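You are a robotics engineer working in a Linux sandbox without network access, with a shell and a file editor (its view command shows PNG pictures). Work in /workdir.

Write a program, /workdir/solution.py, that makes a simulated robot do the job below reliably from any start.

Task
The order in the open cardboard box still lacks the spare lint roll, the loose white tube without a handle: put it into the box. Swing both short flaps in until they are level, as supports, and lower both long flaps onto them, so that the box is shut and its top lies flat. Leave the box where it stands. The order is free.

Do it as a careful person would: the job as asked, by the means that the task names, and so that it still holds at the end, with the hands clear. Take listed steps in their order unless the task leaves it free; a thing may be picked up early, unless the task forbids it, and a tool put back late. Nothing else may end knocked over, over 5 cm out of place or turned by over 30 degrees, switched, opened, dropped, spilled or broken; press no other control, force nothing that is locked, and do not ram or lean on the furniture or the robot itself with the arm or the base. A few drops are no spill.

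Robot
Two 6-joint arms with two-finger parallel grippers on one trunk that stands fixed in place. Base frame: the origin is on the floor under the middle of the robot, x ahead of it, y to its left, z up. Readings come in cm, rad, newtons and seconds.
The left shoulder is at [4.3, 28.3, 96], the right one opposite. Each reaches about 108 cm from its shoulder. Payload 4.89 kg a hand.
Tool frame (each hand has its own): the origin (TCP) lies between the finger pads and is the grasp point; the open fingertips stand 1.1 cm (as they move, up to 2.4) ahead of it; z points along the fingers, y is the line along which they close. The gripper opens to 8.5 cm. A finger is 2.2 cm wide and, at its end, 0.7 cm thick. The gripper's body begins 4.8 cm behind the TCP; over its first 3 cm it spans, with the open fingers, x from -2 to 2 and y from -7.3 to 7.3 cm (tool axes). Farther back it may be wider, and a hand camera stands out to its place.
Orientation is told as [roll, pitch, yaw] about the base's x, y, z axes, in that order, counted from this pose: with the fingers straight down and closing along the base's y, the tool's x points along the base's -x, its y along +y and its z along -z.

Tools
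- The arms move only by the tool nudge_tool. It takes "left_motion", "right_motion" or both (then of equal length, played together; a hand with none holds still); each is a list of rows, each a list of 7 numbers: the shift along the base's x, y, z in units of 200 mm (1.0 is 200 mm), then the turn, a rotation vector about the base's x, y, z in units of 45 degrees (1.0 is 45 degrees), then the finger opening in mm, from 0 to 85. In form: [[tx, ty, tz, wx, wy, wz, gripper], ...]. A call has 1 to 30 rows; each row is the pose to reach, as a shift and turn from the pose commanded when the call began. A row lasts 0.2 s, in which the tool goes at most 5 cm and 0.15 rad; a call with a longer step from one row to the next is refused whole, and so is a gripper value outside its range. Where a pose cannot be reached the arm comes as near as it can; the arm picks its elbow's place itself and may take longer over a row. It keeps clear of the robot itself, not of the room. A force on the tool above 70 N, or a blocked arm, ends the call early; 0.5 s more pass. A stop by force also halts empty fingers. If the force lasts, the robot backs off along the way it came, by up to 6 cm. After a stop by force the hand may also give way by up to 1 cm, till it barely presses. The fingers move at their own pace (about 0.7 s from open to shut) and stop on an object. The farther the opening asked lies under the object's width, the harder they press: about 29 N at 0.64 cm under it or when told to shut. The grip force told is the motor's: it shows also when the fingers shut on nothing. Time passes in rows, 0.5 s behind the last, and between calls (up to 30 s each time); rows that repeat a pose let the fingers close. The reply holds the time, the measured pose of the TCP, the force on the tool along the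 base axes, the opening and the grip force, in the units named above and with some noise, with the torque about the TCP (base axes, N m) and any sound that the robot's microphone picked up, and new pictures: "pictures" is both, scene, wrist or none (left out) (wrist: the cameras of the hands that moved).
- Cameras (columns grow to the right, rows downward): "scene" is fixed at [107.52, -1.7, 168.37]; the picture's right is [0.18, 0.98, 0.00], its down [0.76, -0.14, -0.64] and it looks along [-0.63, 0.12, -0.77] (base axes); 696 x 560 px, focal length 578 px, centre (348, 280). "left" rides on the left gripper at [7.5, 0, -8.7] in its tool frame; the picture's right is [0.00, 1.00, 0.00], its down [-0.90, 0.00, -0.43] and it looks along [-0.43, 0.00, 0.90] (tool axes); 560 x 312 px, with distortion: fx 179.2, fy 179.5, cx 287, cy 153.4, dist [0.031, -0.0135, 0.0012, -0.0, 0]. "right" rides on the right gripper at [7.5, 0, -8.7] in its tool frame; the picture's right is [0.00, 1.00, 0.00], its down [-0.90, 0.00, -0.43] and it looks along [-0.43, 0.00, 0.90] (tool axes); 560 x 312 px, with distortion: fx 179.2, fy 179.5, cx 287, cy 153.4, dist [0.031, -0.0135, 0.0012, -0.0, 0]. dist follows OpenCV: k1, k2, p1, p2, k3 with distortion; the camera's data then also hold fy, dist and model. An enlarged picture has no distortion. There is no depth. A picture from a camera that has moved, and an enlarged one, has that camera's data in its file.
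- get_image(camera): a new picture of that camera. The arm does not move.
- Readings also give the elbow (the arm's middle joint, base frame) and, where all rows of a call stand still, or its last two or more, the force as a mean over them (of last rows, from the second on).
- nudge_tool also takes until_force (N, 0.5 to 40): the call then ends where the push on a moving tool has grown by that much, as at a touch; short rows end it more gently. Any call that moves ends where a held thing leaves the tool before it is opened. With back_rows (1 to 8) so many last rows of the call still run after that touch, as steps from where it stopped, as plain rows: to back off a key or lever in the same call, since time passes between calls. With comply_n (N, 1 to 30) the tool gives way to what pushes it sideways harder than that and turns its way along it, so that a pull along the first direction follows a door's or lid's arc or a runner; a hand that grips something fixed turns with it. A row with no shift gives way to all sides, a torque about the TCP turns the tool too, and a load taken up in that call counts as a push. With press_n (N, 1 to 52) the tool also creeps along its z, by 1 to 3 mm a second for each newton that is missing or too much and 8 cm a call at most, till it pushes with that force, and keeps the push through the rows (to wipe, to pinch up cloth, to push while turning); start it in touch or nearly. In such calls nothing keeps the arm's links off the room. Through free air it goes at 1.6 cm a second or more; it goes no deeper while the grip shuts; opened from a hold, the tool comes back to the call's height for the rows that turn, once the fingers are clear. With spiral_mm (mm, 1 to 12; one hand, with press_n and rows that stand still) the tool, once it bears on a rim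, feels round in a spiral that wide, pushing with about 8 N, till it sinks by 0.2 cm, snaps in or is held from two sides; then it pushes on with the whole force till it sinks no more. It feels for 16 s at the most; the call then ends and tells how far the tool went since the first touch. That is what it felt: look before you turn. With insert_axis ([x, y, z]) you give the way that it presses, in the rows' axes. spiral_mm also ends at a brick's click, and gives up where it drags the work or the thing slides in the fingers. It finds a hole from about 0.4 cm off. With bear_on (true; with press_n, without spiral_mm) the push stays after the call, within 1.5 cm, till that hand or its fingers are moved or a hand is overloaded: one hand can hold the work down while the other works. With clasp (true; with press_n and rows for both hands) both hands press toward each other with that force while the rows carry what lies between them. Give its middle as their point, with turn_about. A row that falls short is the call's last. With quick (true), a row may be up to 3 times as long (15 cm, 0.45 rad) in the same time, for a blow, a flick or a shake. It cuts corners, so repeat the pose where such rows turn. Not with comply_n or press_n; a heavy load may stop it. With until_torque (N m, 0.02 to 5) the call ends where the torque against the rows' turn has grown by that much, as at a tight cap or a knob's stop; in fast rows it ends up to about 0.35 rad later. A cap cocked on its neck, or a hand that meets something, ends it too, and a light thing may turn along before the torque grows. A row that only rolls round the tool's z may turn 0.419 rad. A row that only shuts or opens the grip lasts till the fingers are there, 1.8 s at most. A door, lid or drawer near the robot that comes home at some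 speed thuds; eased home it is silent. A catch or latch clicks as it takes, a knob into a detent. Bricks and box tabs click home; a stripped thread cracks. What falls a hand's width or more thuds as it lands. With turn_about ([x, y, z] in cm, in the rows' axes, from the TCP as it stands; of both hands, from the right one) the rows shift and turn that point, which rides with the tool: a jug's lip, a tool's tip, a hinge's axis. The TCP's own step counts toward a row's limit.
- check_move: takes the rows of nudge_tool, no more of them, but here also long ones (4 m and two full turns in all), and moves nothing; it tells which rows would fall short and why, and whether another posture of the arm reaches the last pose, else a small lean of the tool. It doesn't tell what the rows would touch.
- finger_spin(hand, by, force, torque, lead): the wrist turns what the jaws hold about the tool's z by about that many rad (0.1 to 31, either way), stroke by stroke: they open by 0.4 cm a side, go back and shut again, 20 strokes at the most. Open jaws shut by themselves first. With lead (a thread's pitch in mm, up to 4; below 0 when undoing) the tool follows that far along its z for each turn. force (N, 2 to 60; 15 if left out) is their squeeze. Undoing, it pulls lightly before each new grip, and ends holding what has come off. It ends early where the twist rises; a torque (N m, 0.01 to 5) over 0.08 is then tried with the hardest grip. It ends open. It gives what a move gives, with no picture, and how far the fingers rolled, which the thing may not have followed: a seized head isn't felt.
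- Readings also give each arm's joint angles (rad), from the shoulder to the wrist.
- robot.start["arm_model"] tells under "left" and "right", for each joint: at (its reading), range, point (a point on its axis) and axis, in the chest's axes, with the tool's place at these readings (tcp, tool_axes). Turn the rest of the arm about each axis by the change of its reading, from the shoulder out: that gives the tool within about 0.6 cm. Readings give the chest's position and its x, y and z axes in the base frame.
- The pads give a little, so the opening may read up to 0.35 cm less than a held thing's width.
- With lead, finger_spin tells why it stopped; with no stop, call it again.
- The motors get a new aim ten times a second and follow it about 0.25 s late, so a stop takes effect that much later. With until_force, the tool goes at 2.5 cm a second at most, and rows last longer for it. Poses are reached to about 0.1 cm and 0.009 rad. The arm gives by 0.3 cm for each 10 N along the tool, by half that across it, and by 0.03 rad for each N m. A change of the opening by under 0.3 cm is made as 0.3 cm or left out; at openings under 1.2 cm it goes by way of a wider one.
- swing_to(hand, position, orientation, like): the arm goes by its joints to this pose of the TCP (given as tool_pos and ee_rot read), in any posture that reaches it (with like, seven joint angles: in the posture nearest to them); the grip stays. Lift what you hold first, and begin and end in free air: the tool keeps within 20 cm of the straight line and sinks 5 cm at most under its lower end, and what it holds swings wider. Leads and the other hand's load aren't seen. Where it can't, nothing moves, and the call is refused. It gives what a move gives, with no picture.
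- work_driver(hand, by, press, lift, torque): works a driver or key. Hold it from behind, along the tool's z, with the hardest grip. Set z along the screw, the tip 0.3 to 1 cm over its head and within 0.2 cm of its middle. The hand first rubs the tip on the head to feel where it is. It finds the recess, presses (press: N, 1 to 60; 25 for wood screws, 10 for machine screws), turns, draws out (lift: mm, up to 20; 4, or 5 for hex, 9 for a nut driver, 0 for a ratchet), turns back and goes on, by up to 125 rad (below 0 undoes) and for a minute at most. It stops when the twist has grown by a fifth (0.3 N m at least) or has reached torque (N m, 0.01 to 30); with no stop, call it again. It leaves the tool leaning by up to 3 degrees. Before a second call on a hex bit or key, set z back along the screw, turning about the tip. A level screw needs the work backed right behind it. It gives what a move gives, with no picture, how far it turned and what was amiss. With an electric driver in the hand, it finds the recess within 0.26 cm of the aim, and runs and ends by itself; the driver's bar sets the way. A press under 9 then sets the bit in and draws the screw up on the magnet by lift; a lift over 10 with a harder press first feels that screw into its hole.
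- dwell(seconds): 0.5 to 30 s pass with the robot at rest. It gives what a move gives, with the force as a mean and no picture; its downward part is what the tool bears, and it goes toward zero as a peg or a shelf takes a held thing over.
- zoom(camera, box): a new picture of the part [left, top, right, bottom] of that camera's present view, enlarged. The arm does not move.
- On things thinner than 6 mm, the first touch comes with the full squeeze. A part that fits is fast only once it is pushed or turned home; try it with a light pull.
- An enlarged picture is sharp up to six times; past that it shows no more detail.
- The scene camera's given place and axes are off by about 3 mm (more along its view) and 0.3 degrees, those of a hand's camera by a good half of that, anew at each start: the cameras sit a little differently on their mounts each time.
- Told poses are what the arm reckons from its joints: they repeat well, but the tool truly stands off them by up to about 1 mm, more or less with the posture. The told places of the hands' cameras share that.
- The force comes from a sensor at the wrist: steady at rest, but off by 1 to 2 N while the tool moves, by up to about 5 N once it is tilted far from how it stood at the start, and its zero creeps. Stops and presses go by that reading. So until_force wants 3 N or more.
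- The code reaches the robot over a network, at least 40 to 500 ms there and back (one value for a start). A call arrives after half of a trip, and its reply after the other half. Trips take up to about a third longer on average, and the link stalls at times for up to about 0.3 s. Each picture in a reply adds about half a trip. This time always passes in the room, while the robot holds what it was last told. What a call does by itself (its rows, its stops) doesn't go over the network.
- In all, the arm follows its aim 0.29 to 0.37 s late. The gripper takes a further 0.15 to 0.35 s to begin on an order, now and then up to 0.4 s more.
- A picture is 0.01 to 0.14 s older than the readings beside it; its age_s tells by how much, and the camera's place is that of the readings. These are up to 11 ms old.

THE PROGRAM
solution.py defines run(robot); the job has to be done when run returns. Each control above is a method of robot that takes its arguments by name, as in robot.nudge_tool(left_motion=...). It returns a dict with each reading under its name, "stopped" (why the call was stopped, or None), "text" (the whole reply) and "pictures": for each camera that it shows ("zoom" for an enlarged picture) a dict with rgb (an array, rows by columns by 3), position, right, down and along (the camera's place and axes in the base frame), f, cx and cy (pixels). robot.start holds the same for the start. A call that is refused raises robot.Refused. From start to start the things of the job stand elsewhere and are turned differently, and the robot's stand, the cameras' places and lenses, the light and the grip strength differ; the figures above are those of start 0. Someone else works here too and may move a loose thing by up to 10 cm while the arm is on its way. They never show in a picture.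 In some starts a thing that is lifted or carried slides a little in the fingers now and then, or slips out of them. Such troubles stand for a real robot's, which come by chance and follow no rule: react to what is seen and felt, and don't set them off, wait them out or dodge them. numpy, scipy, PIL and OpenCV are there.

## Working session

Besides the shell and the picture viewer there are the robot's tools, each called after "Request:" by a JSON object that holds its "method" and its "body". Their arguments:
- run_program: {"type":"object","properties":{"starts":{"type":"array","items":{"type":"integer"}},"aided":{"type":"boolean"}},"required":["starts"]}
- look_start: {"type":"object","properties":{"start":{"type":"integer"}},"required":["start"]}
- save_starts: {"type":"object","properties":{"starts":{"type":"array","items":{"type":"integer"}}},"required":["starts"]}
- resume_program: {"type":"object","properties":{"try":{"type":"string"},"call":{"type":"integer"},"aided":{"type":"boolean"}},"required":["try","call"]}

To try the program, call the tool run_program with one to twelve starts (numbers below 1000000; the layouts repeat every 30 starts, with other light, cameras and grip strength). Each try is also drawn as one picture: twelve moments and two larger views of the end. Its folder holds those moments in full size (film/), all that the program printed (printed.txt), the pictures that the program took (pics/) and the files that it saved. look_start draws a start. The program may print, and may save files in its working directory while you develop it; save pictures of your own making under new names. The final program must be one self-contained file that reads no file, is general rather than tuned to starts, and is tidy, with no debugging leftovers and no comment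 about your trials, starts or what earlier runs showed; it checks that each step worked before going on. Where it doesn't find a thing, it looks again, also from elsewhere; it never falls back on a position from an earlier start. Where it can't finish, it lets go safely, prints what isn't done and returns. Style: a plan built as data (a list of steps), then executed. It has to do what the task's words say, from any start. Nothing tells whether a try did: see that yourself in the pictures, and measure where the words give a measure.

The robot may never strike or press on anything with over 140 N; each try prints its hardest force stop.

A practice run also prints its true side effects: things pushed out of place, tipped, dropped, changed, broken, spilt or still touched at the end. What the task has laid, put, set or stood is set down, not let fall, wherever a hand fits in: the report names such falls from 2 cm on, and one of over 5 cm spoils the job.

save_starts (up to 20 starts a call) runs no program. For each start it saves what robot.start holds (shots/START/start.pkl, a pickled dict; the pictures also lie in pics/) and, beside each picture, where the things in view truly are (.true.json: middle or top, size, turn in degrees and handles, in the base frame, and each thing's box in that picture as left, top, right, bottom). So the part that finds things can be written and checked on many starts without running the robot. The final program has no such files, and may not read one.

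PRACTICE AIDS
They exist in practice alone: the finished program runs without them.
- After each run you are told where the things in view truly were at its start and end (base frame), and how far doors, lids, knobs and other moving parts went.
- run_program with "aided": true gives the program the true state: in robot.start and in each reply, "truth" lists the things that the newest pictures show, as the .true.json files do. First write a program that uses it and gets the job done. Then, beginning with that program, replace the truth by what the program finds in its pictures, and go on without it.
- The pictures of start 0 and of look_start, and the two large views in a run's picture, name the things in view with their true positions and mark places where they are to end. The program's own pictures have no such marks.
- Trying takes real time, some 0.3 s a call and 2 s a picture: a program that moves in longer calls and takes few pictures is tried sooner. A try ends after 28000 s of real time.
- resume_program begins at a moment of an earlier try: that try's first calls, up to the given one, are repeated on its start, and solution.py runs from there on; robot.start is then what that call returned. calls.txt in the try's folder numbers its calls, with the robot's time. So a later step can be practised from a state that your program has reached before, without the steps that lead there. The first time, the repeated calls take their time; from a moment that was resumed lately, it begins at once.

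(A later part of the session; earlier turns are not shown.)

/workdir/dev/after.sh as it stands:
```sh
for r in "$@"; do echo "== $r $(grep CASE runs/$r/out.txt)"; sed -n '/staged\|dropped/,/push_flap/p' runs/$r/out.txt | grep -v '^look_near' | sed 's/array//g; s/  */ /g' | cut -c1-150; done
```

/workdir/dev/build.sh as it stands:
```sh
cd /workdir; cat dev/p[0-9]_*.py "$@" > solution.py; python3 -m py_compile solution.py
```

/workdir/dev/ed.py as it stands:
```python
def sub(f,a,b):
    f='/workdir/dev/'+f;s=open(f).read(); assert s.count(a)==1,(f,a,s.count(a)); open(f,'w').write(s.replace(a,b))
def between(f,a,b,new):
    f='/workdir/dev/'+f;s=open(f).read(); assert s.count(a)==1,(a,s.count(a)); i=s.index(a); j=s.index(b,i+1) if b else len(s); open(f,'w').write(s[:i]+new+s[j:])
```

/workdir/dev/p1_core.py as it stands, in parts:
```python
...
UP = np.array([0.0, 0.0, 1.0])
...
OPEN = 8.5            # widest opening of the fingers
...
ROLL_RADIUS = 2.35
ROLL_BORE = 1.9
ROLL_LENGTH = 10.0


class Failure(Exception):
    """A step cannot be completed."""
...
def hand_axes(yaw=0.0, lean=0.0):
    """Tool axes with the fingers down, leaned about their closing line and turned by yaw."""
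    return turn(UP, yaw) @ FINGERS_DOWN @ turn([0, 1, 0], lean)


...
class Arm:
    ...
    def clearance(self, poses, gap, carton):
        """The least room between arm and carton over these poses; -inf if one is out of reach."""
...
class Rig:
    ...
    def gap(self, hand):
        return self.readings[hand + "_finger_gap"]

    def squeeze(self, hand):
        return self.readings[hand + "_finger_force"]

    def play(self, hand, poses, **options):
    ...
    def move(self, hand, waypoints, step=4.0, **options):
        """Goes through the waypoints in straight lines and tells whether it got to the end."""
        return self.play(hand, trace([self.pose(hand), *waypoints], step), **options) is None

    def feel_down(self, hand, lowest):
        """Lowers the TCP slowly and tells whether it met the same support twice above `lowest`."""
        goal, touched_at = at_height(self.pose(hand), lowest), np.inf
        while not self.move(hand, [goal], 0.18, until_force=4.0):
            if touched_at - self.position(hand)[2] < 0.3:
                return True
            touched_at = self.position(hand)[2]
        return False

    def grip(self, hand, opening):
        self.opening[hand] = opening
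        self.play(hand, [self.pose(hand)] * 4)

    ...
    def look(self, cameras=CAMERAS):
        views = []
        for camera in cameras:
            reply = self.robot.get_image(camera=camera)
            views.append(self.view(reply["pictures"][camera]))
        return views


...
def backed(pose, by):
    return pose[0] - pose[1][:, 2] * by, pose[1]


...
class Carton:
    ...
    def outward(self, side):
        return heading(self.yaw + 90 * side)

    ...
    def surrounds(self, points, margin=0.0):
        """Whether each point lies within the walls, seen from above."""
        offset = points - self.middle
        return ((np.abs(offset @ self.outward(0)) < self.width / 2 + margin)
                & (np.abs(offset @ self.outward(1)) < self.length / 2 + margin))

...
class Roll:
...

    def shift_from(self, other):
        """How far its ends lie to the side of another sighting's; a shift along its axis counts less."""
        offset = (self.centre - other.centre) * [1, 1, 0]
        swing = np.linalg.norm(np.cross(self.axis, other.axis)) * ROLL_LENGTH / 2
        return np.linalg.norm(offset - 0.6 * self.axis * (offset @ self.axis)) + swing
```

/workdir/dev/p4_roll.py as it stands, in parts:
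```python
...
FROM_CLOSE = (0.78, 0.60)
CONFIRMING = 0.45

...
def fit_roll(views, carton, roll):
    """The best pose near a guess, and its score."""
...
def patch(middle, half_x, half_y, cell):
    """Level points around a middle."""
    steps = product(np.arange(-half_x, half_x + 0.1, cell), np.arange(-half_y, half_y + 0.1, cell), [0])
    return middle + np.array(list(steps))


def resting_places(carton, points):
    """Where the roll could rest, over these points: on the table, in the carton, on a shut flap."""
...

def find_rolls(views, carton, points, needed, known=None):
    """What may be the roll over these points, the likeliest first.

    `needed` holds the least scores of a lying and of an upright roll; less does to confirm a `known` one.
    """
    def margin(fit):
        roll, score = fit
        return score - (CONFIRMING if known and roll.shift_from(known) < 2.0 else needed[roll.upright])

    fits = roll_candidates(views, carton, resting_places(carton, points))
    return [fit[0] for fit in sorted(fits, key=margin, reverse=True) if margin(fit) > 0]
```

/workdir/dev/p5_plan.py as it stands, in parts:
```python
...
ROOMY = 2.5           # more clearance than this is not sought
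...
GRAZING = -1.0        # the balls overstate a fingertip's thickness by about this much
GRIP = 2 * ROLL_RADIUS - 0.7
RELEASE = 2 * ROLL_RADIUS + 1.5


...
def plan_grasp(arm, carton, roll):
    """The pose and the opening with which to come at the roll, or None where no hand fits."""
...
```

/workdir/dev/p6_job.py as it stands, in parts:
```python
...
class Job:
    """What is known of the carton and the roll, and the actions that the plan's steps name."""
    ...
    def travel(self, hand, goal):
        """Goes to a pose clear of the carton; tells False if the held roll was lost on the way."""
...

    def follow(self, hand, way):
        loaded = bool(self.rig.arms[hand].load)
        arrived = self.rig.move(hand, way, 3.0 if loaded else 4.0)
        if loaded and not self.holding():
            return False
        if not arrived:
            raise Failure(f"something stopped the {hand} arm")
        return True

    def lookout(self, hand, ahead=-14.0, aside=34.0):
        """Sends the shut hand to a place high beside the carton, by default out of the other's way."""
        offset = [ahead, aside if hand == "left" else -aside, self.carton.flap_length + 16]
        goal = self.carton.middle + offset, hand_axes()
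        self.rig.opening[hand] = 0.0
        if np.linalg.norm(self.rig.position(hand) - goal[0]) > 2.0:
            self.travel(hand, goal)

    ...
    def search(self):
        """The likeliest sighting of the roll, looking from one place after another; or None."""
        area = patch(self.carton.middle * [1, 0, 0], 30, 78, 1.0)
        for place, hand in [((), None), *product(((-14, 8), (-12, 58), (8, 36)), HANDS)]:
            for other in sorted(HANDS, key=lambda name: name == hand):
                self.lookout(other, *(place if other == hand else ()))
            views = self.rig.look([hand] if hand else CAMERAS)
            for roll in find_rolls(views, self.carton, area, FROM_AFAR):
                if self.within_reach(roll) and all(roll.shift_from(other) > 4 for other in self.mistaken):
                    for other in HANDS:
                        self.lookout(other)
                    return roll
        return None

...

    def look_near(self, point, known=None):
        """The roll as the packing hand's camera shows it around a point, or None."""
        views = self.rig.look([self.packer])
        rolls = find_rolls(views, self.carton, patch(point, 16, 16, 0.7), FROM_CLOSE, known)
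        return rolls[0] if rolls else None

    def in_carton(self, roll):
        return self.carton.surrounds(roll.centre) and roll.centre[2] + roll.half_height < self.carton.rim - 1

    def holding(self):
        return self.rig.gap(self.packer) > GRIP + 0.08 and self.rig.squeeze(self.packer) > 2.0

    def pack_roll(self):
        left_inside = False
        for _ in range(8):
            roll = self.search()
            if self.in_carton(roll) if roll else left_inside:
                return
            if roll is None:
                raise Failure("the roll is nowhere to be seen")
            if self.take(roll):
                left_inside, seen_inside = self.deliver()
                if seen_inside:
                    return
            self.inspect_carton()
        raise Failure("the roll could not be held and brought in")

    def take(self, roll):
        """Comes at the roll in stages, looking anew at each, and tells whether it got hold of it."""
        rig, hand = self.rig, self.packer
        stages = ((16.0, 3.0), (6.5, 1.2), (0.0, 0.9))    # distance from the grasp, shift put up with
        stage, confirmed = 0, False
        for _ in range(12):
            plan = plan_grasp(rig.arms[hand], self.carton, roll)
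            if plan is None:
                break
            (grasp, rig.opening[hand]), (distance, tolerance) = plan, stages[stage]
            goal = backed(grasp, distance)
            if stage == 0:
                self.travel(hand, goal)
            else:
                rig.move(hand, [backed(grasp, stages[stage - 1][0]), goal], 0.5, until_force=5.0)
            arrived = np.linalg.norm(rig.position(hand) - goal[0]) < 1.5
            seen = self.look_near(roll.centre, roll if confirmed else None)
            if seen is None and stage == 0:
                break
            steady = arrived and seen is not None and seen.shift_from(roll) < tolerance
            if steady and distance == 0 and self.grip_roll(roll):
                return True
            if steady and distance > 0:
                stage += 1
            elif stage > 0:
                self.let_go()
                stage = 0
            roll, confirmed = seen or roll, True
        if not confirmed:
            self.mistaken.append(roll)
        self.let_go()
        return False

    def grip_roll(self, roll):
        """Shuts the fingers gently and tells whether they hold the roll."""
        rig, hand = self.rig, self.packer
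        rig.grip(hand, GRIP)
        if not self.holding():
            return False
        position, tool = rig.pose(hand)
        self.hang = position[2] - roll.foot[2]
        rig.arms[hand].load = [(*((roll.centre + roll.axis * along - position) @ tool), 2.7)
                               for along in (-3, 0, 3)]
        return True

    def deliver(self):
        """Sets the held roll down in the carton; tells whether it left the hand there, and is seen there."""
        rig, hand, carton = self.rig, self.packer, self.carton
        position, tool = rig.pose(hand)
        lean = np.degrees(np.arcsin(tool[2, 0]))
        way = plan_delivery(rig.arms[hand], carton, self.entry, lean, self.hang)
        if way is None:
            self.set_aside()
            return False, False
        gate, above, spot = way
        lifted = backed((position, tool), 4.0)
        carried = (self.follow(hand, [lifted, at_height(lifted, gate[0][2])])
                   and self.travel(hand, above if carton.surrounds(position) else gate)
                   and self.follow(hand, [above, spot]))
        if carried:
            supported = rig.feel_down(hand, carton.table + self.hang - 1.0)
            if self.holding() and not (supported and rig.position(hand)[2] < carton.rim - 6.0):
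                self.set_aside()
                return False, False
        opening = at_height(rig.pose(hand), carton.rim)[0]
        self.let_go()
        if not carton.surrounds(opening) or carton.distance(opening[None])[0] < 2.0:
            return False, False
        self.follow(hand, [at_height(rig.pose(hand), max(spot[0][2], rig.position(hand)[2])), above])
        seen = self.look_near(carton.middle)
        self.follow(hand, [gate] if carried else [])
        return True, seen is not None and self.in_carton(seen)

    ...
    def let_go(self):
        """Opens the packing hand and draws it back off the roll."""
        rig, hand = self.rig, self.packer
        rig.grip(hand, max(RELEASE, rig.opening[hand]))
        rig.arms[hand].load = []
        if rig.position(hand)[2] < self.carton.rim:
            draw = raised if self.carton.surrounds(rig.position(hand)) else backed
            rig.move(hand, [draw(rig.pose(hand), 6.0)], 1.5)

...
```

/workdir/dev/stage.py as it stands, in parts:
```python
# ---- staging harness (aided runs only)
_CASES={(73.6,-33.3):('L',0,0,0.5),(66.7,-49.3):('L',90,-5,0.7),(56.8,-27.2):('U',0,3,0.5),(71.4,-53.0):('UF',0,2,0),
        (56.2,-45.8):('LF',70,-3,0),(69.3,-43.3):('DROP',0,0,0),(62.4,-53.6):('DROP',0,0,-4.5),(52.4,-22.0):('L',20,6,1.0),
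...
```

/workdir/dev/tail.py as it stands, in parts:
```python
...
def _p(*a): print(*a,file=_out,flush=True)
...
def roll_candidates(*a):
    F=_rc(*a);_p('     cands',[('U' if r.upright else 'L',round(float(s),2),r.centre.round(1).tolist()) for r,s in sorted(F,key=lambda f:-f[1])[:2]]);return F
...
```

View /workdir/pics/m0.png

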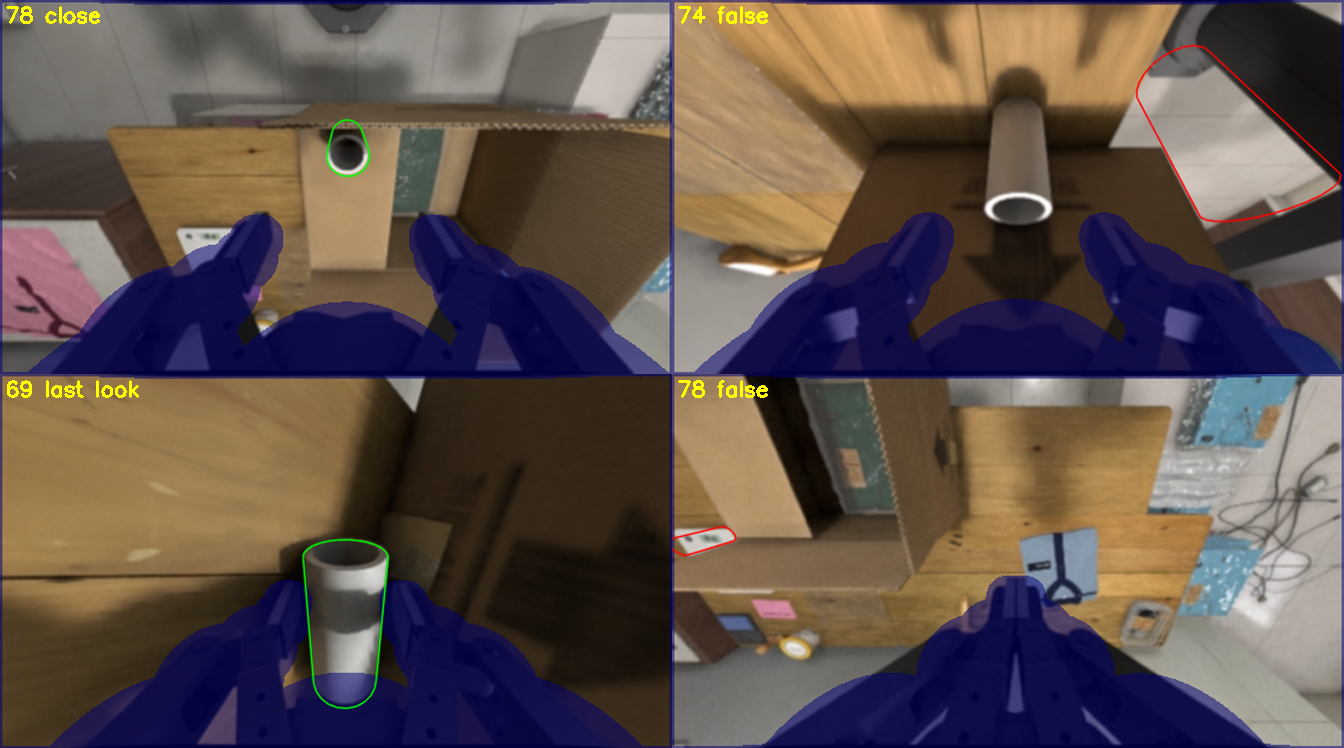

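```bash
cd /workdir/dev && python3 - <<'EOF'
from ed import *
sub('p5_plan.py','''GRIP = 2 * ROLL_RADIUS - 0.7
RELEASE = 2 * ROLL_RADIUS + 1.5
''','')
sub('p1_core.py','''ROLL_LENGTH = 10.0
''','''ROLL_LENGTH = 10.0
GRIP = 2 * ROLL_RADIUS - 0.7      # the opening that holds the card tube without crushing it
RELEASE = 2 * ROLL_RADIUS + 1.5
''')
sub('p1_core.py','''    def squeeze(self, hand):
        return self.readings[hand + "_finger_force"]
''','''    def holds(self, hand):
        return self.gap(hand) > GRIP + 0.08 and self.readings[hand + "_finger_force"] > 2.0

    def lost_load(self, hand):
        return bool(self.arms[hand].load) and not self.holds(hand)
''')
sub('p1_core.py','''        while not self.move(hand, [goal], 0.18, until_force=4.0):
''','''        while not self.move(hand, [goal], 0.18, until_force=4.0) and not self.lost_load(hand):
''')
between('p1_core.py','    def shift_from',None,'''    def shift_from(self, other, sight=UP):
        """How far its ends lie from another sighting's, across a line of sight; lengthwise counts less."""
        offset = self.centre - other.centre
        offset = offset - sight * (offset @ sight)
        swing = np.linalg.norm(np.cross(self.axis, other.axis)) * ROLL_LENGTH / 2
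        return np.linalg.norm(offset - 0.6 * self.axis * (offset @ self.axis)) + swing

    def agrees_with(self, other):
        return bool(self.shift_from(other) < 3.0 and abs(self.centre[2] - other.centre[2]) < 4.0)


''')
between('p4_roll.py','def find_rolls',None,'''def find_rolls(views, carton, points, needed, expected=None, confirmed=False):
    """What may be the roll over these points: the `expected` sighting first, then the likeliest.

    `needed` holds the least scores of a lying and an upright roll; a confirmed sighting needs less.
    """
    fits = roll_candidates(views, carton, resting_places(carton, points))
    if expected:
        fits.append(fit_roll(views, carton, expected))
    ranked = []
    for roll, score in fits:
        agrees = expected is not None and roll.agrees_with(expected)
        margin = score - (ONCE_CONFIRMED if agrees and confirmed else needed[roll.upright])
        if margin > 0:
            ranked.append((agrees + margin, roll))
    return [roll for _, roll in sorted(ranked, key=lambda entry: -entry[0])]


''')
sub('p4_roll.py','CONFIRMING = 0.45','ONCE_CONFIRMED = 0.45')
between('p6_job.py','    def follow','    def lookout','''    def follow(self, hand, way):
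        arrived = self.rig.move(hand, way, 3.0 if self.rig.arms[hand].load else 4.0)
        if self.rig.lost_load(hand):
            return False
        if not arrived:
            raise Failure(f"something stopped the {hand} arm")
        return True

''')
sub('p6_job.py','all(roll.shift_from(other) > 4 for other in self.mistaken)','not any(roll.agrees_with(other) for other in self.mistaken)')
between('p6_job.py','    def look_near','    def in_carton','''    def look_near(self, point, expected=None, confirmed=False):
        """The roll as the packing hand's camera shows it around a point, or None."""
        views = self.rig.look([self.packer])
        rolls = find_rolls(views, self.carton, patch(point, 16, 16, 0.7), FROM_CLOSE, expected, confirmed)
        return rolls[0] if rolls else None

''')
between('p6_job.py','    def holding','    def pack_roll','')
between('p6_job.py','    def take','    def grip_roll','''    def take(self, roll):
        """Comes at the roll in stages, looking anew at each, and tells whether it got hold of it."""
        rig, hand = self.rig, self.packer
        stages = ((16.0, 3.0), (6.5, 1.2), (0.0, 0.9))    # distance from the grasp, shift put up with
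        stage, confirmed = 0, False
        for _ in range(12):
            plan = plan_grasp(rig.arms[hand], self.carton, roll)
            if plan is None:
                break
            (grasp, rig.opening[hand]), (distance, tolerance) = plan, stages[stage]
            position, tool = goal = backed(grasp, distance)
            if stage == 0:
                self.travel(hand, goal)
            else:
                rig.move(hand, [backed(grasp, stages[stage - 1][0]), goal], 0.5, until_force=5.0)
            seen = self.look_near(roll.centre, roll, confirmed)
            if seen is None and stage == 0:
                seen = self.look_from_aside(roll)
                if seen is None:
                    break
            steady = (np.linalg.norm(rig.position(hand) - position) < 1.5
                      and seen is not None and seen.shift_from(roll, tool[:, 2]) < tolerance)
            if steady and distance == 0 and self.grip_roll(roll):
                return True
            if steady and distance > 0:
                stage += 1
            elif stage > 0:
                self.let_go()
                stage = 0
            if seen:
                roll, confirmed = seen, seen.agrees_with(roll)
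        if not confirmed:
            self.mistaken.append(roll)
        self.let_go()
        return False

    def look_from_aside(self, roll):
        """A second close look at a sighting, from another angle; None if that does not show it either."""
        pose = roll.centre + self.carton.outward(self.entry) * 10 + UP * 22, hand_axes()
        if self.rig.arms[self.packer].clearance([pose], OPEN, self.carton) < ROOMY:
            return None
        self.travel(self.packer, pose)
        return self.look_near(roll.centre, roll)

''')
sub('p6_job.py','        if not self.holding():\n','        if not rig.holds(hand):\n')
sub('p6_job.py','if self.holding() and not (supported','if rig.holds(hand) and not (supported')
sub('p6_job.py','''        rig.grip(hand, max(RELEASE, rig.opening[hand]))
        rig.arms[hand].load = []
        if rig.position(hand)[2] < self.carton.rim:
            draw = raised if self.carton.surrounds(rig.position(hand)) else backed
''','''        over_carton = self.carton.surrounds(rig.position(hand))
        if rig.lost_load(hand):
            print(f"The roll slipped from the fingers over the {'carton' if over_carton else 'table'}.")
        rig.grip(hand, max(RELEASE, rig.opening[hand]))
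        rig.arms[hand].load = []
        if rig.position(hand)[2] < self.carton.rim:
            draw = raised if over_carton else backed
''')
sub('stage.py',"(66.7,-49.3):('L',90,-5,0.7)","(66.7,-49.3):('L',90,-5,0.7),(64.9,-48.1):('LF',80,-12,0),(63.9,-39.1):('UF',0,11,0)")
EOF
grep -n 'holding\|squeeze' p*.py; cd ..; sh dev/build.sh dev/tail.py dev/stage.py
python3 - <<'EOF'
import pickle,glob,numpy as np
for r in sorted(glob.glob('/workdir/runs/00[2-6]*')):
    try: L=pickle.load(open(r+'/log.pkl','rb'))
    except Exception as e: continue
    P=[]
    for e in L:
        t=e.get('truth',{}).get('spare lint roll')
        if t and (not P or np.linalg.norm(np.subtract(t['centre'],P[-1][1]))>2): P.append((e['tag'],t['centre']))
    print(r[-12:],P[:3])
EOF
```

```text
s/004_start0 [('start', [62.6, -16.7, 79.0]), ('lift', [62.6, -16.8, 105.2]), ('carry', [64.9, 17.0, 105.1])]
s/004_start4 [('start', [56.8, -27.2, 79.0]), ('lift', [56.9, -27.1, 105.1]), ('carry', [70.0, 11.0, 105.1])]
s/005_start1 [('start', [73.6, -33.3, 79.0]), ('lift', [73.6, -33.3, 104.1]), ('carry', [63.9, 12.0, 104.1])]
/005_start11 [('start', [73.8, -35.5, 79.0]), ('lift', [73.7, -35.5, 104.2]), ('carry', [59.0, 17.1, 104.1])]
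s/005_start2 [('start', [66.7, -49.3, 79.0]), ('lift', [66.7, -49.4, 104.1]), ('carry', [59.0, 7.0, 104.0])]
s/005_start3 [('start', [64.9, -48.1, 79.0]), ('lift', [64.9, -48.1, 103.5]), ('carry', [58.9, 17.0, 103.6])]
s/005_start5 [('start', [71.4, -53.0, 79.0]), ('lift', [71.3, -53.0, 104.1]), ('carry', [64.0, 12.1, 104.1])]
s/005_start6 [('start', [56.2, -45.8, 79.0]), ('lift', [56.1, -45.8, 104.1]), ('carry', [63.9, 12.1, 104.2])]
s/005_start7 [('start', [69.3, -43.3, 79.0]), ('lift', [69.2, -43.3, 104.0]), ('carry', [58.9, 7.0, 104.1])]
s/005_start9 [('start', [52.4, -22.0, 79.0]), ('lift', [52.3, -22.0, 104.1]), ('carry', [58.9, 17.0, 104.1])]
/006_start12 [('start', [63.9, -39.1, 79.0]), ('parked', [54.6, -33.0, 76.3]), ('parked', [61.5, -43.7, 76.3])]
/006_start17 [('start', [64.8, -45.6, 79.0]), ('parked', [54.5, -32.9, 76.3]), ('lost', [63.3, -32.2, 76.3])]
s/006_start3 [('start', [64.9, -48.1, 79.0]), ('parked', [54.5, -27.8, 76.3]), ('parked', [62.5, -19.6, 76.3])]
```

Request:
{"method": "run_program", "body": {"starts": [78,69,93,72], "aided": true}}

```text
start 78: the program ran to its end; ended at 713 s after 312 calls; force stops 0; side effects: none; picture: runs/012_start78/film.png
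truly, at the start (base frame, cm): spare lint roll middle [60.6, -22.4, 79.0], turned -56.0 degrees; dispatch carton left flap middle [64.0, 33.1, 102.5], turned to 7.0 degrees (shut -90.0, open 60.0); dispatch carton right flap middle [64.0, -8.9, 102.6], turned to 5.0 degrees (shut -90.0, open 60.0); dispatch carton back flap middle [80.2, 12.0, 103.0], turned to 4.0 degrees (shut -90.0, open 60.0); dispatch carton front flap middle [47.5, 12.0, 103.0], turned to 6.0 degrees (shut -90.0, open 60.0)
truly, at the end (base frame, cm): dispatch carton left flap middle [64.0, 24.3, 94.7], turned to -90.0 degrees (shut -90.0, open 60.0); dispatch carton right flap middle [64.0, -0.4, 94.7], turned to -90.0 degrees (shut -90.0, open 60.0); dispatch carton back flap middle [71.9, 12.0, 95.2], turned to -90.0 degrees (shut -90.0, open 60.0); dispatch carton front flap middle [56.1, 12.0, 95.2], turned to -90.0 degrees (shut -90.0, open 60.0)
truly, parts that move: dispatch carton left flap turns from -90 (shut) to 60 (open) degrees: 7 at the start, -90 to 7.1 on the way, -90 at the end; dispatch carton right flap turns from -90 (shut) to 60 (open) degrees: 5 at the start, -90 to 5 on the way, -90 at the end; dispatch carton back flap turns from -90 (shut) to 60 (open) degrees: 4 at the start, -90 to 4.1 on the way, -90 at the end; dispatch carton front flap turns from -90 (shut) to 60 (open) degrees: 6 at the start, -90 to 6.2 on the way, -90 at the end
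Done: the roll is in the carton and all four flaps lie level.

start 69: the program ran to its end; ended at 278 s after 108 calls; force stops 0; side effects: none; picture: runs/012_start69/film.png
truly, at the start (base frame, cm): spare lint roll middle [52.4, -22.0, 79.0], turned -35.0 degrees; carton top [59.0, 17.0, 74.6], turned -90.0 degrees; dispatch carton left flap middle [59.0, 38.1, 102.5], turned to 7.0 degrees (shut -90.0, open 60.0); dispatch carton right flap middle [59.0, -3.9, 102.6], turned to 5.0 degrees (shut -90.0, open 60.0); dispatch carton back flap middle [75.2, 17.0, 103.0], turned to 4.0 degrees (shut -90.0, open 60.0); dispatch carton front flap middle [42.5, 17.0, 103.0], turned to 6.0 degrees (shut -90.0, open 60.0)
truly, at the end (base frame, cm): dispatch carton left flap middle [59.0, 29.3, 94.8], turned to -90.0 degrees (shut -90.0, open 60.0); dispatch carton right flap middle [59.0, 4.6, 94.8], turned to -90.0 degrees (shut -90.0, open 60.0); dispatch carton back flap middle [66.9, 17.0, 95.2], turned to -90.0 degrees (shut -90.0, open 60.0); dispatch carton front flap middle [51.1, 17.0, 95.2], turned to -90.0 degrees (shut -90.0, open 60.0)
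truly, parts that move: dispatch carton left flap turns from -90 (shut) to 60 (open) degrees: 7 at the start, -90 to 7 on the way, -90 at the end; dispatch carton right flap turns from -90 (shut) to 60 (open) degrees: 5 at the start, -90 to 5 on the way, -90 at the end; dispatch carton back flap turns from -90 (shut) to 60 (open) degrees: 4 at the start, -90 to 4 on the way, -90 at the end; dispatch carton front flap turns from -90 (shut) to 60 (open) degrees: 6 at the start, -90 to 6.1 on the way, -90 at the end; kitchen scale tare button slides from 0 (shut) to 2 (open) mm: -0 at the start, -0 to -0 on the way, -0 at the end
Done: the roll is in the carton and all four flaps lie level.

start 93: the program ran to its end; ended at 307 s after 110 calls; force stops 0; side effects: none; picture: runs/012_start93/film.png
truly, at the start (base frame, cm): spare lint roll middle [64.9, -48.1, 79.0], turned 175.0 degrees; carton top [59.0, 17.0, 74.6], turned -90.0 degrees; dispatch carton left flap middle [59.0, 38.1, 102.5], turned to 7.0 degrees (shut -90.0, open 60.0); dispatch carton right flap middle [59.0, -3.9, 102.6], turned to 5.0 degrees (shut -90.0, open 60.0); dispatch carton back flap middle [75.2, 17.0, 103.0], turned to 4.0 degrees (shut -90.0, open 60.0); dispatch carton front flap middle [42.5, 17.0, 103.0], turned to 6.0 degrees (shut -90.0, open 60.0)
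truly, at the end (base frame, cm): dispatch carton left flap middle [59.0, 29.3, 94.7], turned to -90.0 degrees (shut -90.0, open 60.0); dispatch carton right flap middle [59.0, 4.6, 94.7], turned to -90.0 degrees (shut -90.0, open 60.0); dispatch carton back flap middle [66.9, 17.0, 95.2], turned to -90.0 degrees (shut -90.0, open 60.0); dispatch carton front flap middle [51.1, 17.0, 95.2], turned to -90.0 degrees (shut -90.0, open 60.0)
truly, parts that move: dispatch carton left flap turns from -90 (shut) to 60 (open) degrees: 7 at the start, -90 to 7.1 on the way, -90 at the end; dispatch carton right flap turns from -90 (shut) to 60 (open) degrees: 5 at the start, -90 to 5 on the way, -90 at the end; dispatch carton back flap turns from -90 (shut) to 60 (open) degrees: 4 at the start, -90 to 4.1 on the way, -90 at the end; dispatch carton front flap turns from -90 (shut) to 60 (open) degrees: 6 at the start, -90 to 6.5 on the way, -90 at the end; kitchen scale tare button slides from 0 (shut) to 2 (open) mm: -0 at the start, -0 to -0 on the way, -0 at the end
Done: the roll is in the carton and all four flaps lie level.

start 72: the program ran to its end; ended at 231 s after 90 calls; force stops 0; side effects: none; picture: runs/012_start72/film.png
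truly, at the start (base frame, cm): spare lint roll middle [63.9, -39.1, 79.0], turned 134.0 degrees; carton top [59.0, 12.0, 74.6], turned -90.0 degrees; dispatch carton left flap middle [59.0, 33.1, 102.5], turned to 7.0 degrees (shut -90.0, open 60.0); dispatch carton right flap middle [59.0, -8.9, 102.6], turned to 5.0 degrees (shut -90.0, open 60.0); dispatch carton back flap middle [75.2, 12.0, 103.0], turned to 4.0 degrees (shut -90.0, open 60.0); dispatch carton front flap middle [42.5, 12.0, 103.0], turned to 6.0 degrees (shut -90.0, open 60.0)
truly, at the end (base frame, cm): dispatch carton left flap middle [59.0, 24.3, 94.7], turned to -90.0 degrees (shut -90.0, open 60.0); dispatch carton right flap middle [59.0, -0.4, 94.7], turned to -90.0 degrees (shut -90.0, open 60.0); dispatch carton back flap middle [66.9, 12.0, 95.2], turned to -90.0 degrees (shut -90.0, open 60.0); dispatch carton front flap middle [51.1, 12.0, 95.2], turned to -90.0 degrees (shut -90.0, open 60.0)
truly, parts that move: dispatch carton left flap turns from -90 (shut) to 60 (open) degrees: 7 at the start, -90 to 7.1 on the way, -90 at the end; dispatch carton right flap turns from -90 (shut) to 60 (open) degrees: 5 at the start, -90 to 5 on the way, -90 at the end; dispatch carton back flap turns from -90 (shut) to 60 (open) degrees: 4 at the start, -90 to 4.1 on the way, -90 at the end; dispatch carton front flap turns from -90 (shut) to 60 (open) degrees: 6 at the start, -90 to 6.1 on the way, -90 at the end; kitchen scale tare button slides from 0 (shut) to 2 (open) mm: -0 at the start, -0 to -0 on the way, -0 at the end
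Done: the roll is in the carton and all four flaps lie level.
```

```bash
cd /workdir && sh dev/after.sh 012_start78 | grep -v '^inspect' | cut -c1-110 | sed -n '1,22p'; echo ...; sh dev/after.sh 012_start78 | grep -E '^take|^deliver|^!|^search' | cut -c1-130; python3 - <<'EOF'
import pickle
L=pickle.load(open('/workdir/runs/012_start78/log.pkl','rb'))
for e in [e for e in L if e['tag']=='look_near'][3:12]:
    s=e['state'];print(s['t'],s['right_tool_pos'],s['right_ee_rot'],s['right_force'],e['truth']['spare lint roll']['centre'],e['truth']['front flap']['now'])
EOF
```

```text
== 012_start78 CASE [('UF', 0, -11, 0)]
 staged Roll(centre=([52.9, -0.6, 99.9]), axis=([0., 0., 1.]))
 cands [('U', 0.66, [51.0, -1.2, 99.9]), ('U', 0.55, [96.4, -36.9, 78.4])]
search t 92.9 n 40 -> (([51. , -1.2, 99.9]), ([0., 0., 1.])) TRUE [50.9, -0.7, 99.9] 
 cands [('L', 0.5, [50.4, -15.3, 75.9]), ('L', 0.37, [51.9, 1.7, 97.8])]
 cands [('L', 0.44, [53.9, 7.2, 97.8]), ('L', 0.33, [45.7, 16.7, 75.9])]
 cands [('L', 0.48, [50.7, -17.7, 75.4]), ('L', 0.33, [45.7, 17.2, 76.5])]
 cands [('L', 0.39, [52.7, -1.9, 96.6]), ('L', 0.34, [45.6, 17.0, 76.5])]
 cands [('L', 0.38, [51.2, 1.5, 98.7]), ('L', 0.31, [45.6, 15.0, 76.2])]
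 cands [('L', 0.37, [54.7, 7.2, 96.3]), ('L', 0.33, [45.7, 16.4, 76.3])]
 cands [('L', 0.35, [51.4, 1.3, 98.1]), ('L', 0.31, [45.6, 15.6, 76.4])]
 cands [('L', 0.34, [45.7, 16.9, 76.4]), ('L', 0.29, [38.5, -4.1, 76.7])]
 cands [('L', 0.32, [45.5, 15.5, 76.3]), ('L', 0.3, [45.5, 6.3, 76.7])]
 cands [('L', 0.36, [51.3, 1.1, 98.1]), ('L', 0.35, [51.9, -2.8, 97.1])]
 cands [('L', 0.38, [54.8, 7.2, 96.1]), ('L', 0.34, [45.7, 16.7, 76.4])]
 cands [('L', 0.35, [51.1, 0.6, 96.8]), ('L', 0.33, [45.7, 17.2, 76.8])]
take t 166.3 n 70 -> False TRUE [50.9, -0.7, 99.9] 
 cands [('U', 0.66, [51.0, -1.1, 99.9]), ('L', 0.56, [89.3, -48.8, 75.8])]
search t 170.0 n 77 -> (([51. , -1.1, 99.9]), ([0., 0., 1.])) TRUE [50.9, -0.7, 99.9] 
 cands [('L', 0.48, [50.5, -17.5, 76.1]), ('L', 0.37, [51.3, 1.2, 97.5])]
 cands [('L', 0.32, [45.5, 16.6, 76.8]), ('L', 0.3, [38.4, -4.1, 76.5])]
 cands [('L', 0.36, [52.1, -2.9, 96.9]), ('L', 0.36, [51.3, 1.1, 98.1])]
...
search t 92.9 n 40 -> (([51. , -1.2, 99.9]), ([0., 0., 1.])) TRUE [50.9, -0.7, 99.9] 
take t 166.3 n 70 -> False TRUE [50.9, -0.7, 99.9] 
search t 170.0 n 77 -> (([51. , -1.1, 99.9]), ([0., 0., 1.])) TRUE [50.9, -0.7, 99.9] 
take t 244.1 n 106 -> False TRUE [50.9, -0.7, 99.9] 
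search t 248.0 n 113 -> (([51. , -1.1, 99.9]), ([0., 0., 1.])) TRUE [50.9, -0.7, 99.9] 
take t 324.0 n 144 -> False TRUE [50.9, -0.7, 99.9] 
search t 327.5 n 151 -> (([51. , -1.2, 99.9]), ([0., 0., 1.])) TRUE [50.9, -0.7, 99.9] 
take t 400.9 n 181 -> False TRUE [50.9, -0.7, 99.9] 
search t 404.6 n 188 -> (([51. , -1.1, 99.9]), ([0., 0., 1.])) TRUE [50.9, -0.7, 99.9] 
take t 478.4 n 218 -> False TRUE [50.9, -0.7, 99.9] 
search t 481.9 n 225 -> (([51. , -1.1, 99.9]), ([0., 0., 1.])) TRUE [50.9, -0.7, 99.9] 
take t 556.3 n 255 -> False TRUE [50.9, -0.7, 99.9] 
search t 559.6 n 262 -> (([51. , -1.1, 99.9]), ([0., 0., 1.])) TRUE [50.9, -0.7, 99.9] 
take t 587.1 n 269 -> True TRUE [50.9, -0.8, 99.9] 
deliver t 622.4 n 281 -> (True, True) TRUE [63.3, 18.8, 81.4] 
! push_flap 288 647.5 heard thud
104.9 [51.05, -1.2, 118.91] [0.0, 0.004, -0.002] [0.4, -0.3, -0.1] [50.9, -0.7, 99.9] 6.1
111.4 [51.32, -0.83, 108.4] [-0.003, -0.004, -0.001] [0.4, 0.2, 0.1] [50.9, -0.7, 99.9] 6.1
116.0 [51.2, -0.79, 117.97] [-0.002, -0.004, -0.001] [0.2, -0.2, -0.5] [50.9, -0.7, 99.9] 6.1
122.0 [51.04, -0.79, 108.76] [0.005, 0.0, -0.002] [0.0, -0.2, -0.1] [50.9, -0.7, 99.9] 6.1
126.6 [50.94, -0.83, 118.24] [0.002, 0.009, -0.002] [0.2, -0.3, -0.4] [50.9, -0.7, 99.9] 6.1
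132.6 [51.08, -0.79, 108.78] [-0.002, -0.003, 0.007] [0.2, -0.2, 0.3] [50.9, -0.7, 99.9] 6.1
137.3 [50.94, -0.77, 118.19] [-0.004, -0.002, -0.002] [0.1, -0.3, -0.7] [50.9, -0.7, 99.9] 6.1
143.4 [51.0, -0.82, 109.11] [-0.004, -0.002, -0.002] [0.0, -0.2, 0.2] [50.9, -0.7, 99.9] 6.1
148.3 [50.99, -0.71, 102.58] [0.006, 0.001, -0.002] [0.1, -0.2, 0.3] [50.9, -0.7, 99.9] 6.1
```

```bash
cd /workdir/dev && python3 - <<'EOF'
from ed import *
sub('p6_job.py','''        stage, confirmed = 0, False
''','''        stage, confirmed, missed = 0, False, None
''')
sub('p6_job.py','''                if seen is None:
                    break
            steady''','''                if seen is None:
                    break
            elif seen is None:
                # Missed twice at a place where the look between showed it: the grip has to tell.
                seen, missed = roll if missed and roll.agrees_with(missed) else None, roll
            steady''')
EOF
cat > moved.py <<'EOF'


# ---- harness: the roll seems to stand elsewhere until the hand is near
_MV={(73.6,-33.3):(-9,0,1),(66.7,-49.3):(0,9,1),(56.8,-27.2):(7,-6,2),(71.4,-53.0):(-9,0,2),(56.2,-45.8):(1,3.5,2),(69.3,-43.3):(0,-7,2),(60.6,-22.4):None}
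_M=[]
_prep=prepare
def prepare(rec):
    m=rec.truth['spare lint roll']['centre'];v=_MV[min(_MV,key=lambda k:abs(k[0]-m[0])+abs(k[1]-m[1]))]
    if v is None: return _prep(rec)
    _M[:]=[Roll(np.array(m)+[v[0],v[1],0],UP)]*v[2];_p('CASE',v);_p('   staged')
_se,_ln=Job.search,Job.look_near
Job.search=lambda self:(lambda r:_M[0] if _M else r)(_se(self))
Job.look_near=lambda self,*a:_M.pop() if _M else _ln(self,*a)
EOF
cd ..; sh dev/build.sh dev/tail.py dev/stage.py dev/moved.py
```

```text
(no output)
```

Request:
{"method": "run_program", "body": {"starts": [91,92,124,95,96,97,78], "aided": true}}

```text
start 91: the program ran to its end; ended at 226 s after 74 calls; force stops 0; side effects: none; picture: runs/013_start91/film.png
truly, at the start (base frame, cm): spare lint roll middle [73.6, -33.3, 79.0], turned 13.0 degrees; carton top [64.0, 12.0, 74.6], turned -90.0 degrees; dispatch carton left flap middle [64.0, 33.1, 102.5], turned to 7.0 degrees (shut -90.0, open 60.0); dispatch carton right flap middle [64.0, -8.9, 102.6], turned to 5.0 degrees (shut -90.0, open 60.0); dispatch carton back flap middle [80.2, 12.0, 103.0], turned to 4.0 degrees (shut -90.0, open 60.0); dispatch carton front flap middle [47.5, 12.0, 103.0], turned to 6.0 degrees (shut -90.0, open 60.0)
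truly, at the end (base frame, cm): dispatch carton left flap middle [64.0, 24.3, 94.8], turned to -90.0 degrees (shut -90.0, open 60.0); dispatch carton right flap middle [64.0, -0.4, 94.8], turned to -90.0 degrees (shut -90.0, open 60.0); dispatch carton back flap middle [71.9, 12.0, 95.2], turned to -90.0 degrees (shut -90.0, open 60.0); dispatch carton front flap middle [56.1, 12.0, 95.2], turned to -90.0 degrees (shut -90.0, open 60.0)
truly, parts that move: dispatch carton left flap turns from -90 (shut) to 60 (open) degrees: 7 at the start, -90 to 7 on the way, -90 at the end; dispatch carton right flap turns from -90 (shut) to 60 (open) degrees: 5 at the start, -90 to 5 on the way, -90 at the end; dispatch carton back flap turns from -90 (shut) to 60 (open) degrees: 4 at the start, -90 to 4 on the way, -90 at the end; dispatch carton front flap turns from -90 (shut) to 60 (open) degrees: 6 at the start, -90 to 6.1 on the way, -90 at the end; kitchen scale tare button slides from 0 (shut) to 2 (open) mm: -0 at the start, -0 to -0 on the way, -0 at the end
Done: the roll is in the carton and all four flaps lie level.

start 92: the program ran to its end; ended at 223 s after 74 calls; force stops 0; side effects: none; picture: runs/013_start92/film.png
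truly, at the start (base frame, cm): spare lint roll middle [66.7, -49.3, 79.0], turned 160.0 degrees; carton top [59.0, 7.0, 74.6], turned -90.0 degrees; dispatch carton left flap middle [59.0, 28.1, 102.5], turned to 7.0 degrees (shut -90.0, open 60.0); dispatch carton right flap middle [59.0, -13.9, 102.6], turned to 5.0 degrees (shut -90.0, open 60.0); dispatch carton back flap middle [75.2, 7.0, 103.0], turned to 4.0 degrees (shut -90.0, open 60.0); dispatch carton front flap middle [42.5, 7.0, 103.0], turned to 6.0 degrees (shut -90.0, open 60.0)
truly, at the end (base frame, cm): dispatch carton left flap middle [59.0, 19.3, 94.8], turned to -90.0 degrees (shut -90.0, open 60.0); dispatch carton right flap middle [59.0, -5.4, 94.8], turned to -90.0 degrees (shut -90.0, open 60.0); dispatch carton back flap middle [66.9, 7.0, 95.2], turned to -90.0 degrees (shut -90.0, open 60.0); dispatch carton front flap middle [51.1, 7.0, 95.2], turned to -90.0 degrees (shut -90.0, open 60.0)
truly, parts that move: dispatch carton left flap turns from -90 (shut) to 60 (open) degrees: 7 at the start, -90 to 7 on the way, -90 at the end; dispatch carton right flap turns from -90 (shut) to 60 (open) degrees: 5 at the start, -90 to 5 on the way, -90 at the end; dispatch carton back flap turns from -90 (shut) to 60 (open) degrees: 4 at the start, -90 to 4 on the way, -90 at the end; dispatch carton front flap turns from -90 (shut) to 60 (open) degrees: 6 at the start, -90 to 6.1 on the way, -90 at the end; kitchen scale tare button slides from 0 (shut) to 2 (open) mm: -0 at the start, -0 to -0 on the way, -0 at the end
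Done: the roll is in the carton and all four flaps lie level.

start 124: the program ran to its end; ended at 202 s after 74 calls; force stops 0; side effects: none; picture: runs/013_start124/film.png
truly, at the start (base frame, cm): spare lint roll middle [56.8, -27.2, 79.0], turned -41.0 degrees; carton top [64.0, 7.0, 74.6], turned -90.0 degrees; dispatch carton left flap middle [64.0, 28.1, 102.5], turned to 7.0 degrees (shut -90.0, open 60.0); dispatch carton right flap middle [64.0, -13.9, 102.6], turned to 5.0 degrees (shut -90.0, open 60.0); dispatch carton back flap middle [80.2, 7.0, 103.0], turned to 4.0 degrees (shut -90.0, open 60.0); dispatch carton front flap middle [47.5, 7.0, 103.0], turned to 6.0 degrees (shut -90.0, open 60.0)
truly, at the end (base frame, cm): dispatch carton left flap middle [64.0, 19.3, 94.8], turned to -90.0 degrees (shut -90.0, open 60.0); dispatch carton right flap middle [64.0, -5.4, 94.8], turned to -90.0 degrees (shut -90.0, open 60.0); dispatch carton back flap middle [71.9, 7.0, 95.2], turned to -90.0 degrees (shut -90.0, open 60.0); dispatch carton front flap middle [56.1, 7.0, 95.2], turned to -90.0 degrees (shut -90.0, open 60.0)
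truly, parts that move: dispatch carton left flap turns from -90 (shut) to 60 (open) degrees: 7 at the start, -90 to 7 on the way, -90 at the end; dispatch carton right flap turns from -90 (shut) to 60 (open) degrees: 5 at the start, -90 to 5 on the way, -90 at the end; dispatch carton back flap turns from -90 (shut) to 60 (open) degrees: 4 at the start, -90 to 4 on the way, -90 at the end; dispatch carton front flap turns from -90 (shut) to 60 (open) degrees: 6 at the start, -90 to 6.1 on the way, -90 at the end; kitchen scale tare button slides from 0 (shut) to 2 (open) mm: -0 at the start, -0 to -0 on the way, -0 at the end
Done: the roll is in the carton and all four flaps lie level.

start 95: the program ran to its end; ended at 245 s after 75 calls; force stops 0; side effects: none; picture: runs/013_start95/film.png
truly, at the start (base frame, cm): spare lint roll middle [71.4, -53.0, 79.0], turned 157.0 degrees; dispatch carton left flap middle [64.0, 33.1, 102.5], turned to 7.0 degrees (shut -90.0, open 60.0); dispatch carton right flap middle [64.0, -8.9, 102.6], turned to 5.0 degrees (shut -90.0, open 60.0); dispatch carton back flap middle [80.2, 12.0, 103.0], turned to 4.0 degrees (shut -90.0, open 60.0); dispatch carton front flap middle [47.5, 12.0, 103.0], turned to 6.0 degrees (shut -90.0, open 60.0)
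truly, at the end (base frame, cm): dispatch carton left flap middle [64.0, 24.3, 94.8], turned to -90.0 degrees (shut -90.0, open 60.0); dispatch carton right flap middle [64.0, -0.4, 94.8], turned to -90.0 degrees (shut -90.0, open 60.0); dispatch carton back flap middle [71.9, 12.0, 95.2], turned to -90.0 degrees (shut -90.0, open 60.0); dispatch carton front flap middle [56.1, 12.0, 95.2], turned to -90.0 degrees (shut -90.0, open 60.0)
truly, parts that move: dispatch carton left flap turns from -90 (shut) to 60 (open) degrees: 7 at the start, -90 to 7 on the way, -90 at the end; dispatch carton right flap turns from -90 (shut) to 60 (open) degrees: 5 at the start, -90 to 5 on the way, -90 at the end; dispatch carton back flap turns from -90 (shut) to 60 (open) degrees: 4 at the start, -90 to 4.1 on the way, -90 at the end; dispatch carton front flap turns from -90 (shut) to 60 (open) degrees: 6 at the start, -90 to 6.1 on the way, -90 at the end; kitchen scale tare button slides from 0 (shut) to 2 (open) mm: -0 at the start, -0 to -0 on the way, -0 at the end
Done: the roll is in the carton and all four flaps lie level.

start 96: the program ran to its end; ended at 205 s after 75 calls; force stops 0; side effects: none; picture: runs/013_start96/film.png
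truly, at the start (base frame, cm): spare lint roll middle [56.2, -45.8, 79.0], turned -71.0 degrees; carton top [64.0, 12.0, 74.6], turned -90.0 degrees; dispatch carton left flap middle [64.0, 33.1, 102.5], turned to 7.0 degrees (shut -90.0, open 60.0); dispatch carton right flap middle [64.0, -8.9, 102.6], turned to 5.0 degrees (shut -90.0, open 60.0); dispatch carton back flap middle [80.2, 12.0, 103.0], turned to 4.0 degrees (shut -90.0, open 60.0); dispatch carton front flap middle [47.5, 12.0, 103.0], turned to 6.0 degrees (shut -90.0, open 60.0)
truly, at the end (base frame, cm): dispatch carton left flap middle [64.0, 24.3, 94.8], turned to -90.0 degrees (shut -90.0, open 60.0); dispatch carton right flap middle [64.0, -0.4, 94.8], turned to -90.0 degrees (shut -90.0, open 60.0); dispatch carton back flap middle [71.9, 12.0, 95.2], turned to -90.0 degrees (shut -90.0, open 60.0); dispatch carton front flap middle [56.1, 12.0, 95.2], turned to -90.0 degrees (shut -90.0, open 60.0)
truly, parts that move: dispatch carton left flap turns from -90 (shut) to 60 (open) degrees: 7 at the start, -90 to 7 on the way, -90 at the end; dispatch carton right flap turns from -90 (shut) to 60 (open) degrees: 5 at the start, -90 to 5 on the way, -90 at the end; dispatch carton back flap turns from -90 (shut) to 60 (open) degrees: 4 at the start, -90 to 4 on the way, -90 at the end; dispatch carton front flap turns from -90 (shut) to 60 (open) degrees: 6 at the start, -90 to 6.1 on the way, -90 at the end; kitchen scale tare button slides from 0 (shut) to 2 (open) mm: -0 at the start, -0 to -0 on the way, -0 at the end
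Done: the roll is in the carton and all four flaps lie level.

start 97: the program ran to its end; ended at 223 s after 75 calls; force stops 0; side effects: none; picture: runs/013_start97/film.png
truly, at the start (base frame, cm): spare lint roll middle [69.3, -43.3, 79.0], turned 76.0 degrees; carton top [59.0, 7.0, 74.6], turned -90.0 degrees; dispatch carton left flap middle [59.0, 28.2, 102.5], turned to 7.0 degrees (shut -90.0, open 60.0); dispatch carton right flap middle [59.0, -13.9, 102.6], turned to 5.0 degrees (shut -90.0, open 60.0); dispatch carton back flap middle [75.2, 7.0, 103.0], turned to 4.0 degrees (shut -90.0, open 60.0); dispatch carton front flap middle [42.5, 7.0, 103.0], turned to 6.0 degrees (shut -90.0, open 60.0)
truly, at the end (base frame, cm): dispatch carton left flap middle [59.0, 19.3, 94.8], turned to -90.0 degrees (shut -90.0, open 60.0); dispatch carton right flap middle [59.0, -5.4, 94.8], turned to -90.0 degrees (shut -90.0, open 60.0); dispatch carton back flap middle [66.9, 7.0, 95.2], turned to -90.0 degrees (shut -90.0, open 60.0); dispatch carton front flap middle [51.1, 7.0, 95.2], turned to -90.0 degrees (shut -90.0, open 60.0)
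truly, parts that move: dispatch carton left flap turns from -90 (shut) to 60 (open) degrees: 7 at the start, -90 to 7 on the way, -90 at the end; dispatch carton right flap turns from -90 (shut) to 60 (open) degrees: 5 at the start, -90 to 5 on the way, -90 at the end; dispatch carton back flap turns from -90 (shut) to 60 (open) degrees: 4 at the start, -90 to 4 on the way, -90 at the end; dispatch carton front flap turns from -90 (shut) to 60 (open) degrees: 6 at the start, -90 to 6.1 on the way, -90 at the end; kitchen scale tare button slides from 0 (shut) to 2 (open) mm: -0 at the start, -0 to -0 on the way, -0 at the end
Done: the roll is in the carton and all four flaps lie level.

start 78: the program ran to its end; ended at 282 s after 104 calls; force stops 0; side effects: none; picture: runs/013_start78/film.png
truly, at the start (base frame, cm): spare lint roll middle [60.6, -22.4, 79.0], turned -56.0 degrees; dispatch carton left flap middle [64.0, 33.1, 102.5], turned to 7.0 degrees (shut -90.0, open 60.0); dispatch carton right flap middle [64.0, -8.9, 102.6], turned to 5.0 degrees (shut -90.0, open 60.0); dispatch carton back flap middle [80.2, 12.0, 103.0], turned to 4.0 degrees (shut -90.0, open 60.0); dispatch carton front flap middle [47.5, 12.0, 103.0], turned to 6.0 degrees (shut -90.0, open 60.0)
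truly, at the end (base frame, cm): dispatch carton left flap middle [64.0, 24.3, 94.7], turned to -90.0 degrees (shut -90.0, open 60.0); dispatch carton right flap middle [64.0, -0.4, 94.7], turned to -90.0 degrees (shut -90.0, open 60.0); dispatch carton back flap middle [71.9, 12.0, 95.2], turned to -90.0 degrees (shut -90.0, open 60.0); dispatch carton front flap middle [56.1, 12.0, 95.2], turned to -90.0 degrees (shut -90.0, open 60.0)
truly, parts that move: dispatch carton left flap turns from -90 (shut) to 60 (open) degrees: 7 at the start, -90 to 7.1 on the way, -90 at the end; dispatch carton right flap turns from -90 (shut) to 60 (open) degrees: 5 at the start, -90 to 5 on the way, -90 at the end; dispatch carton back flap turns from -90 (shut) to 60 (open) degrees: 4 at the start, -90 to 4.1 on the way, -90 at the end; dispatch carton front flap turns from -90 (shut) to 60 (open) degrees: 6 at the start, -90 to 6.2 on the way, -90 at the end
Done: the roll is in the carton and all four flaps lie level.
```

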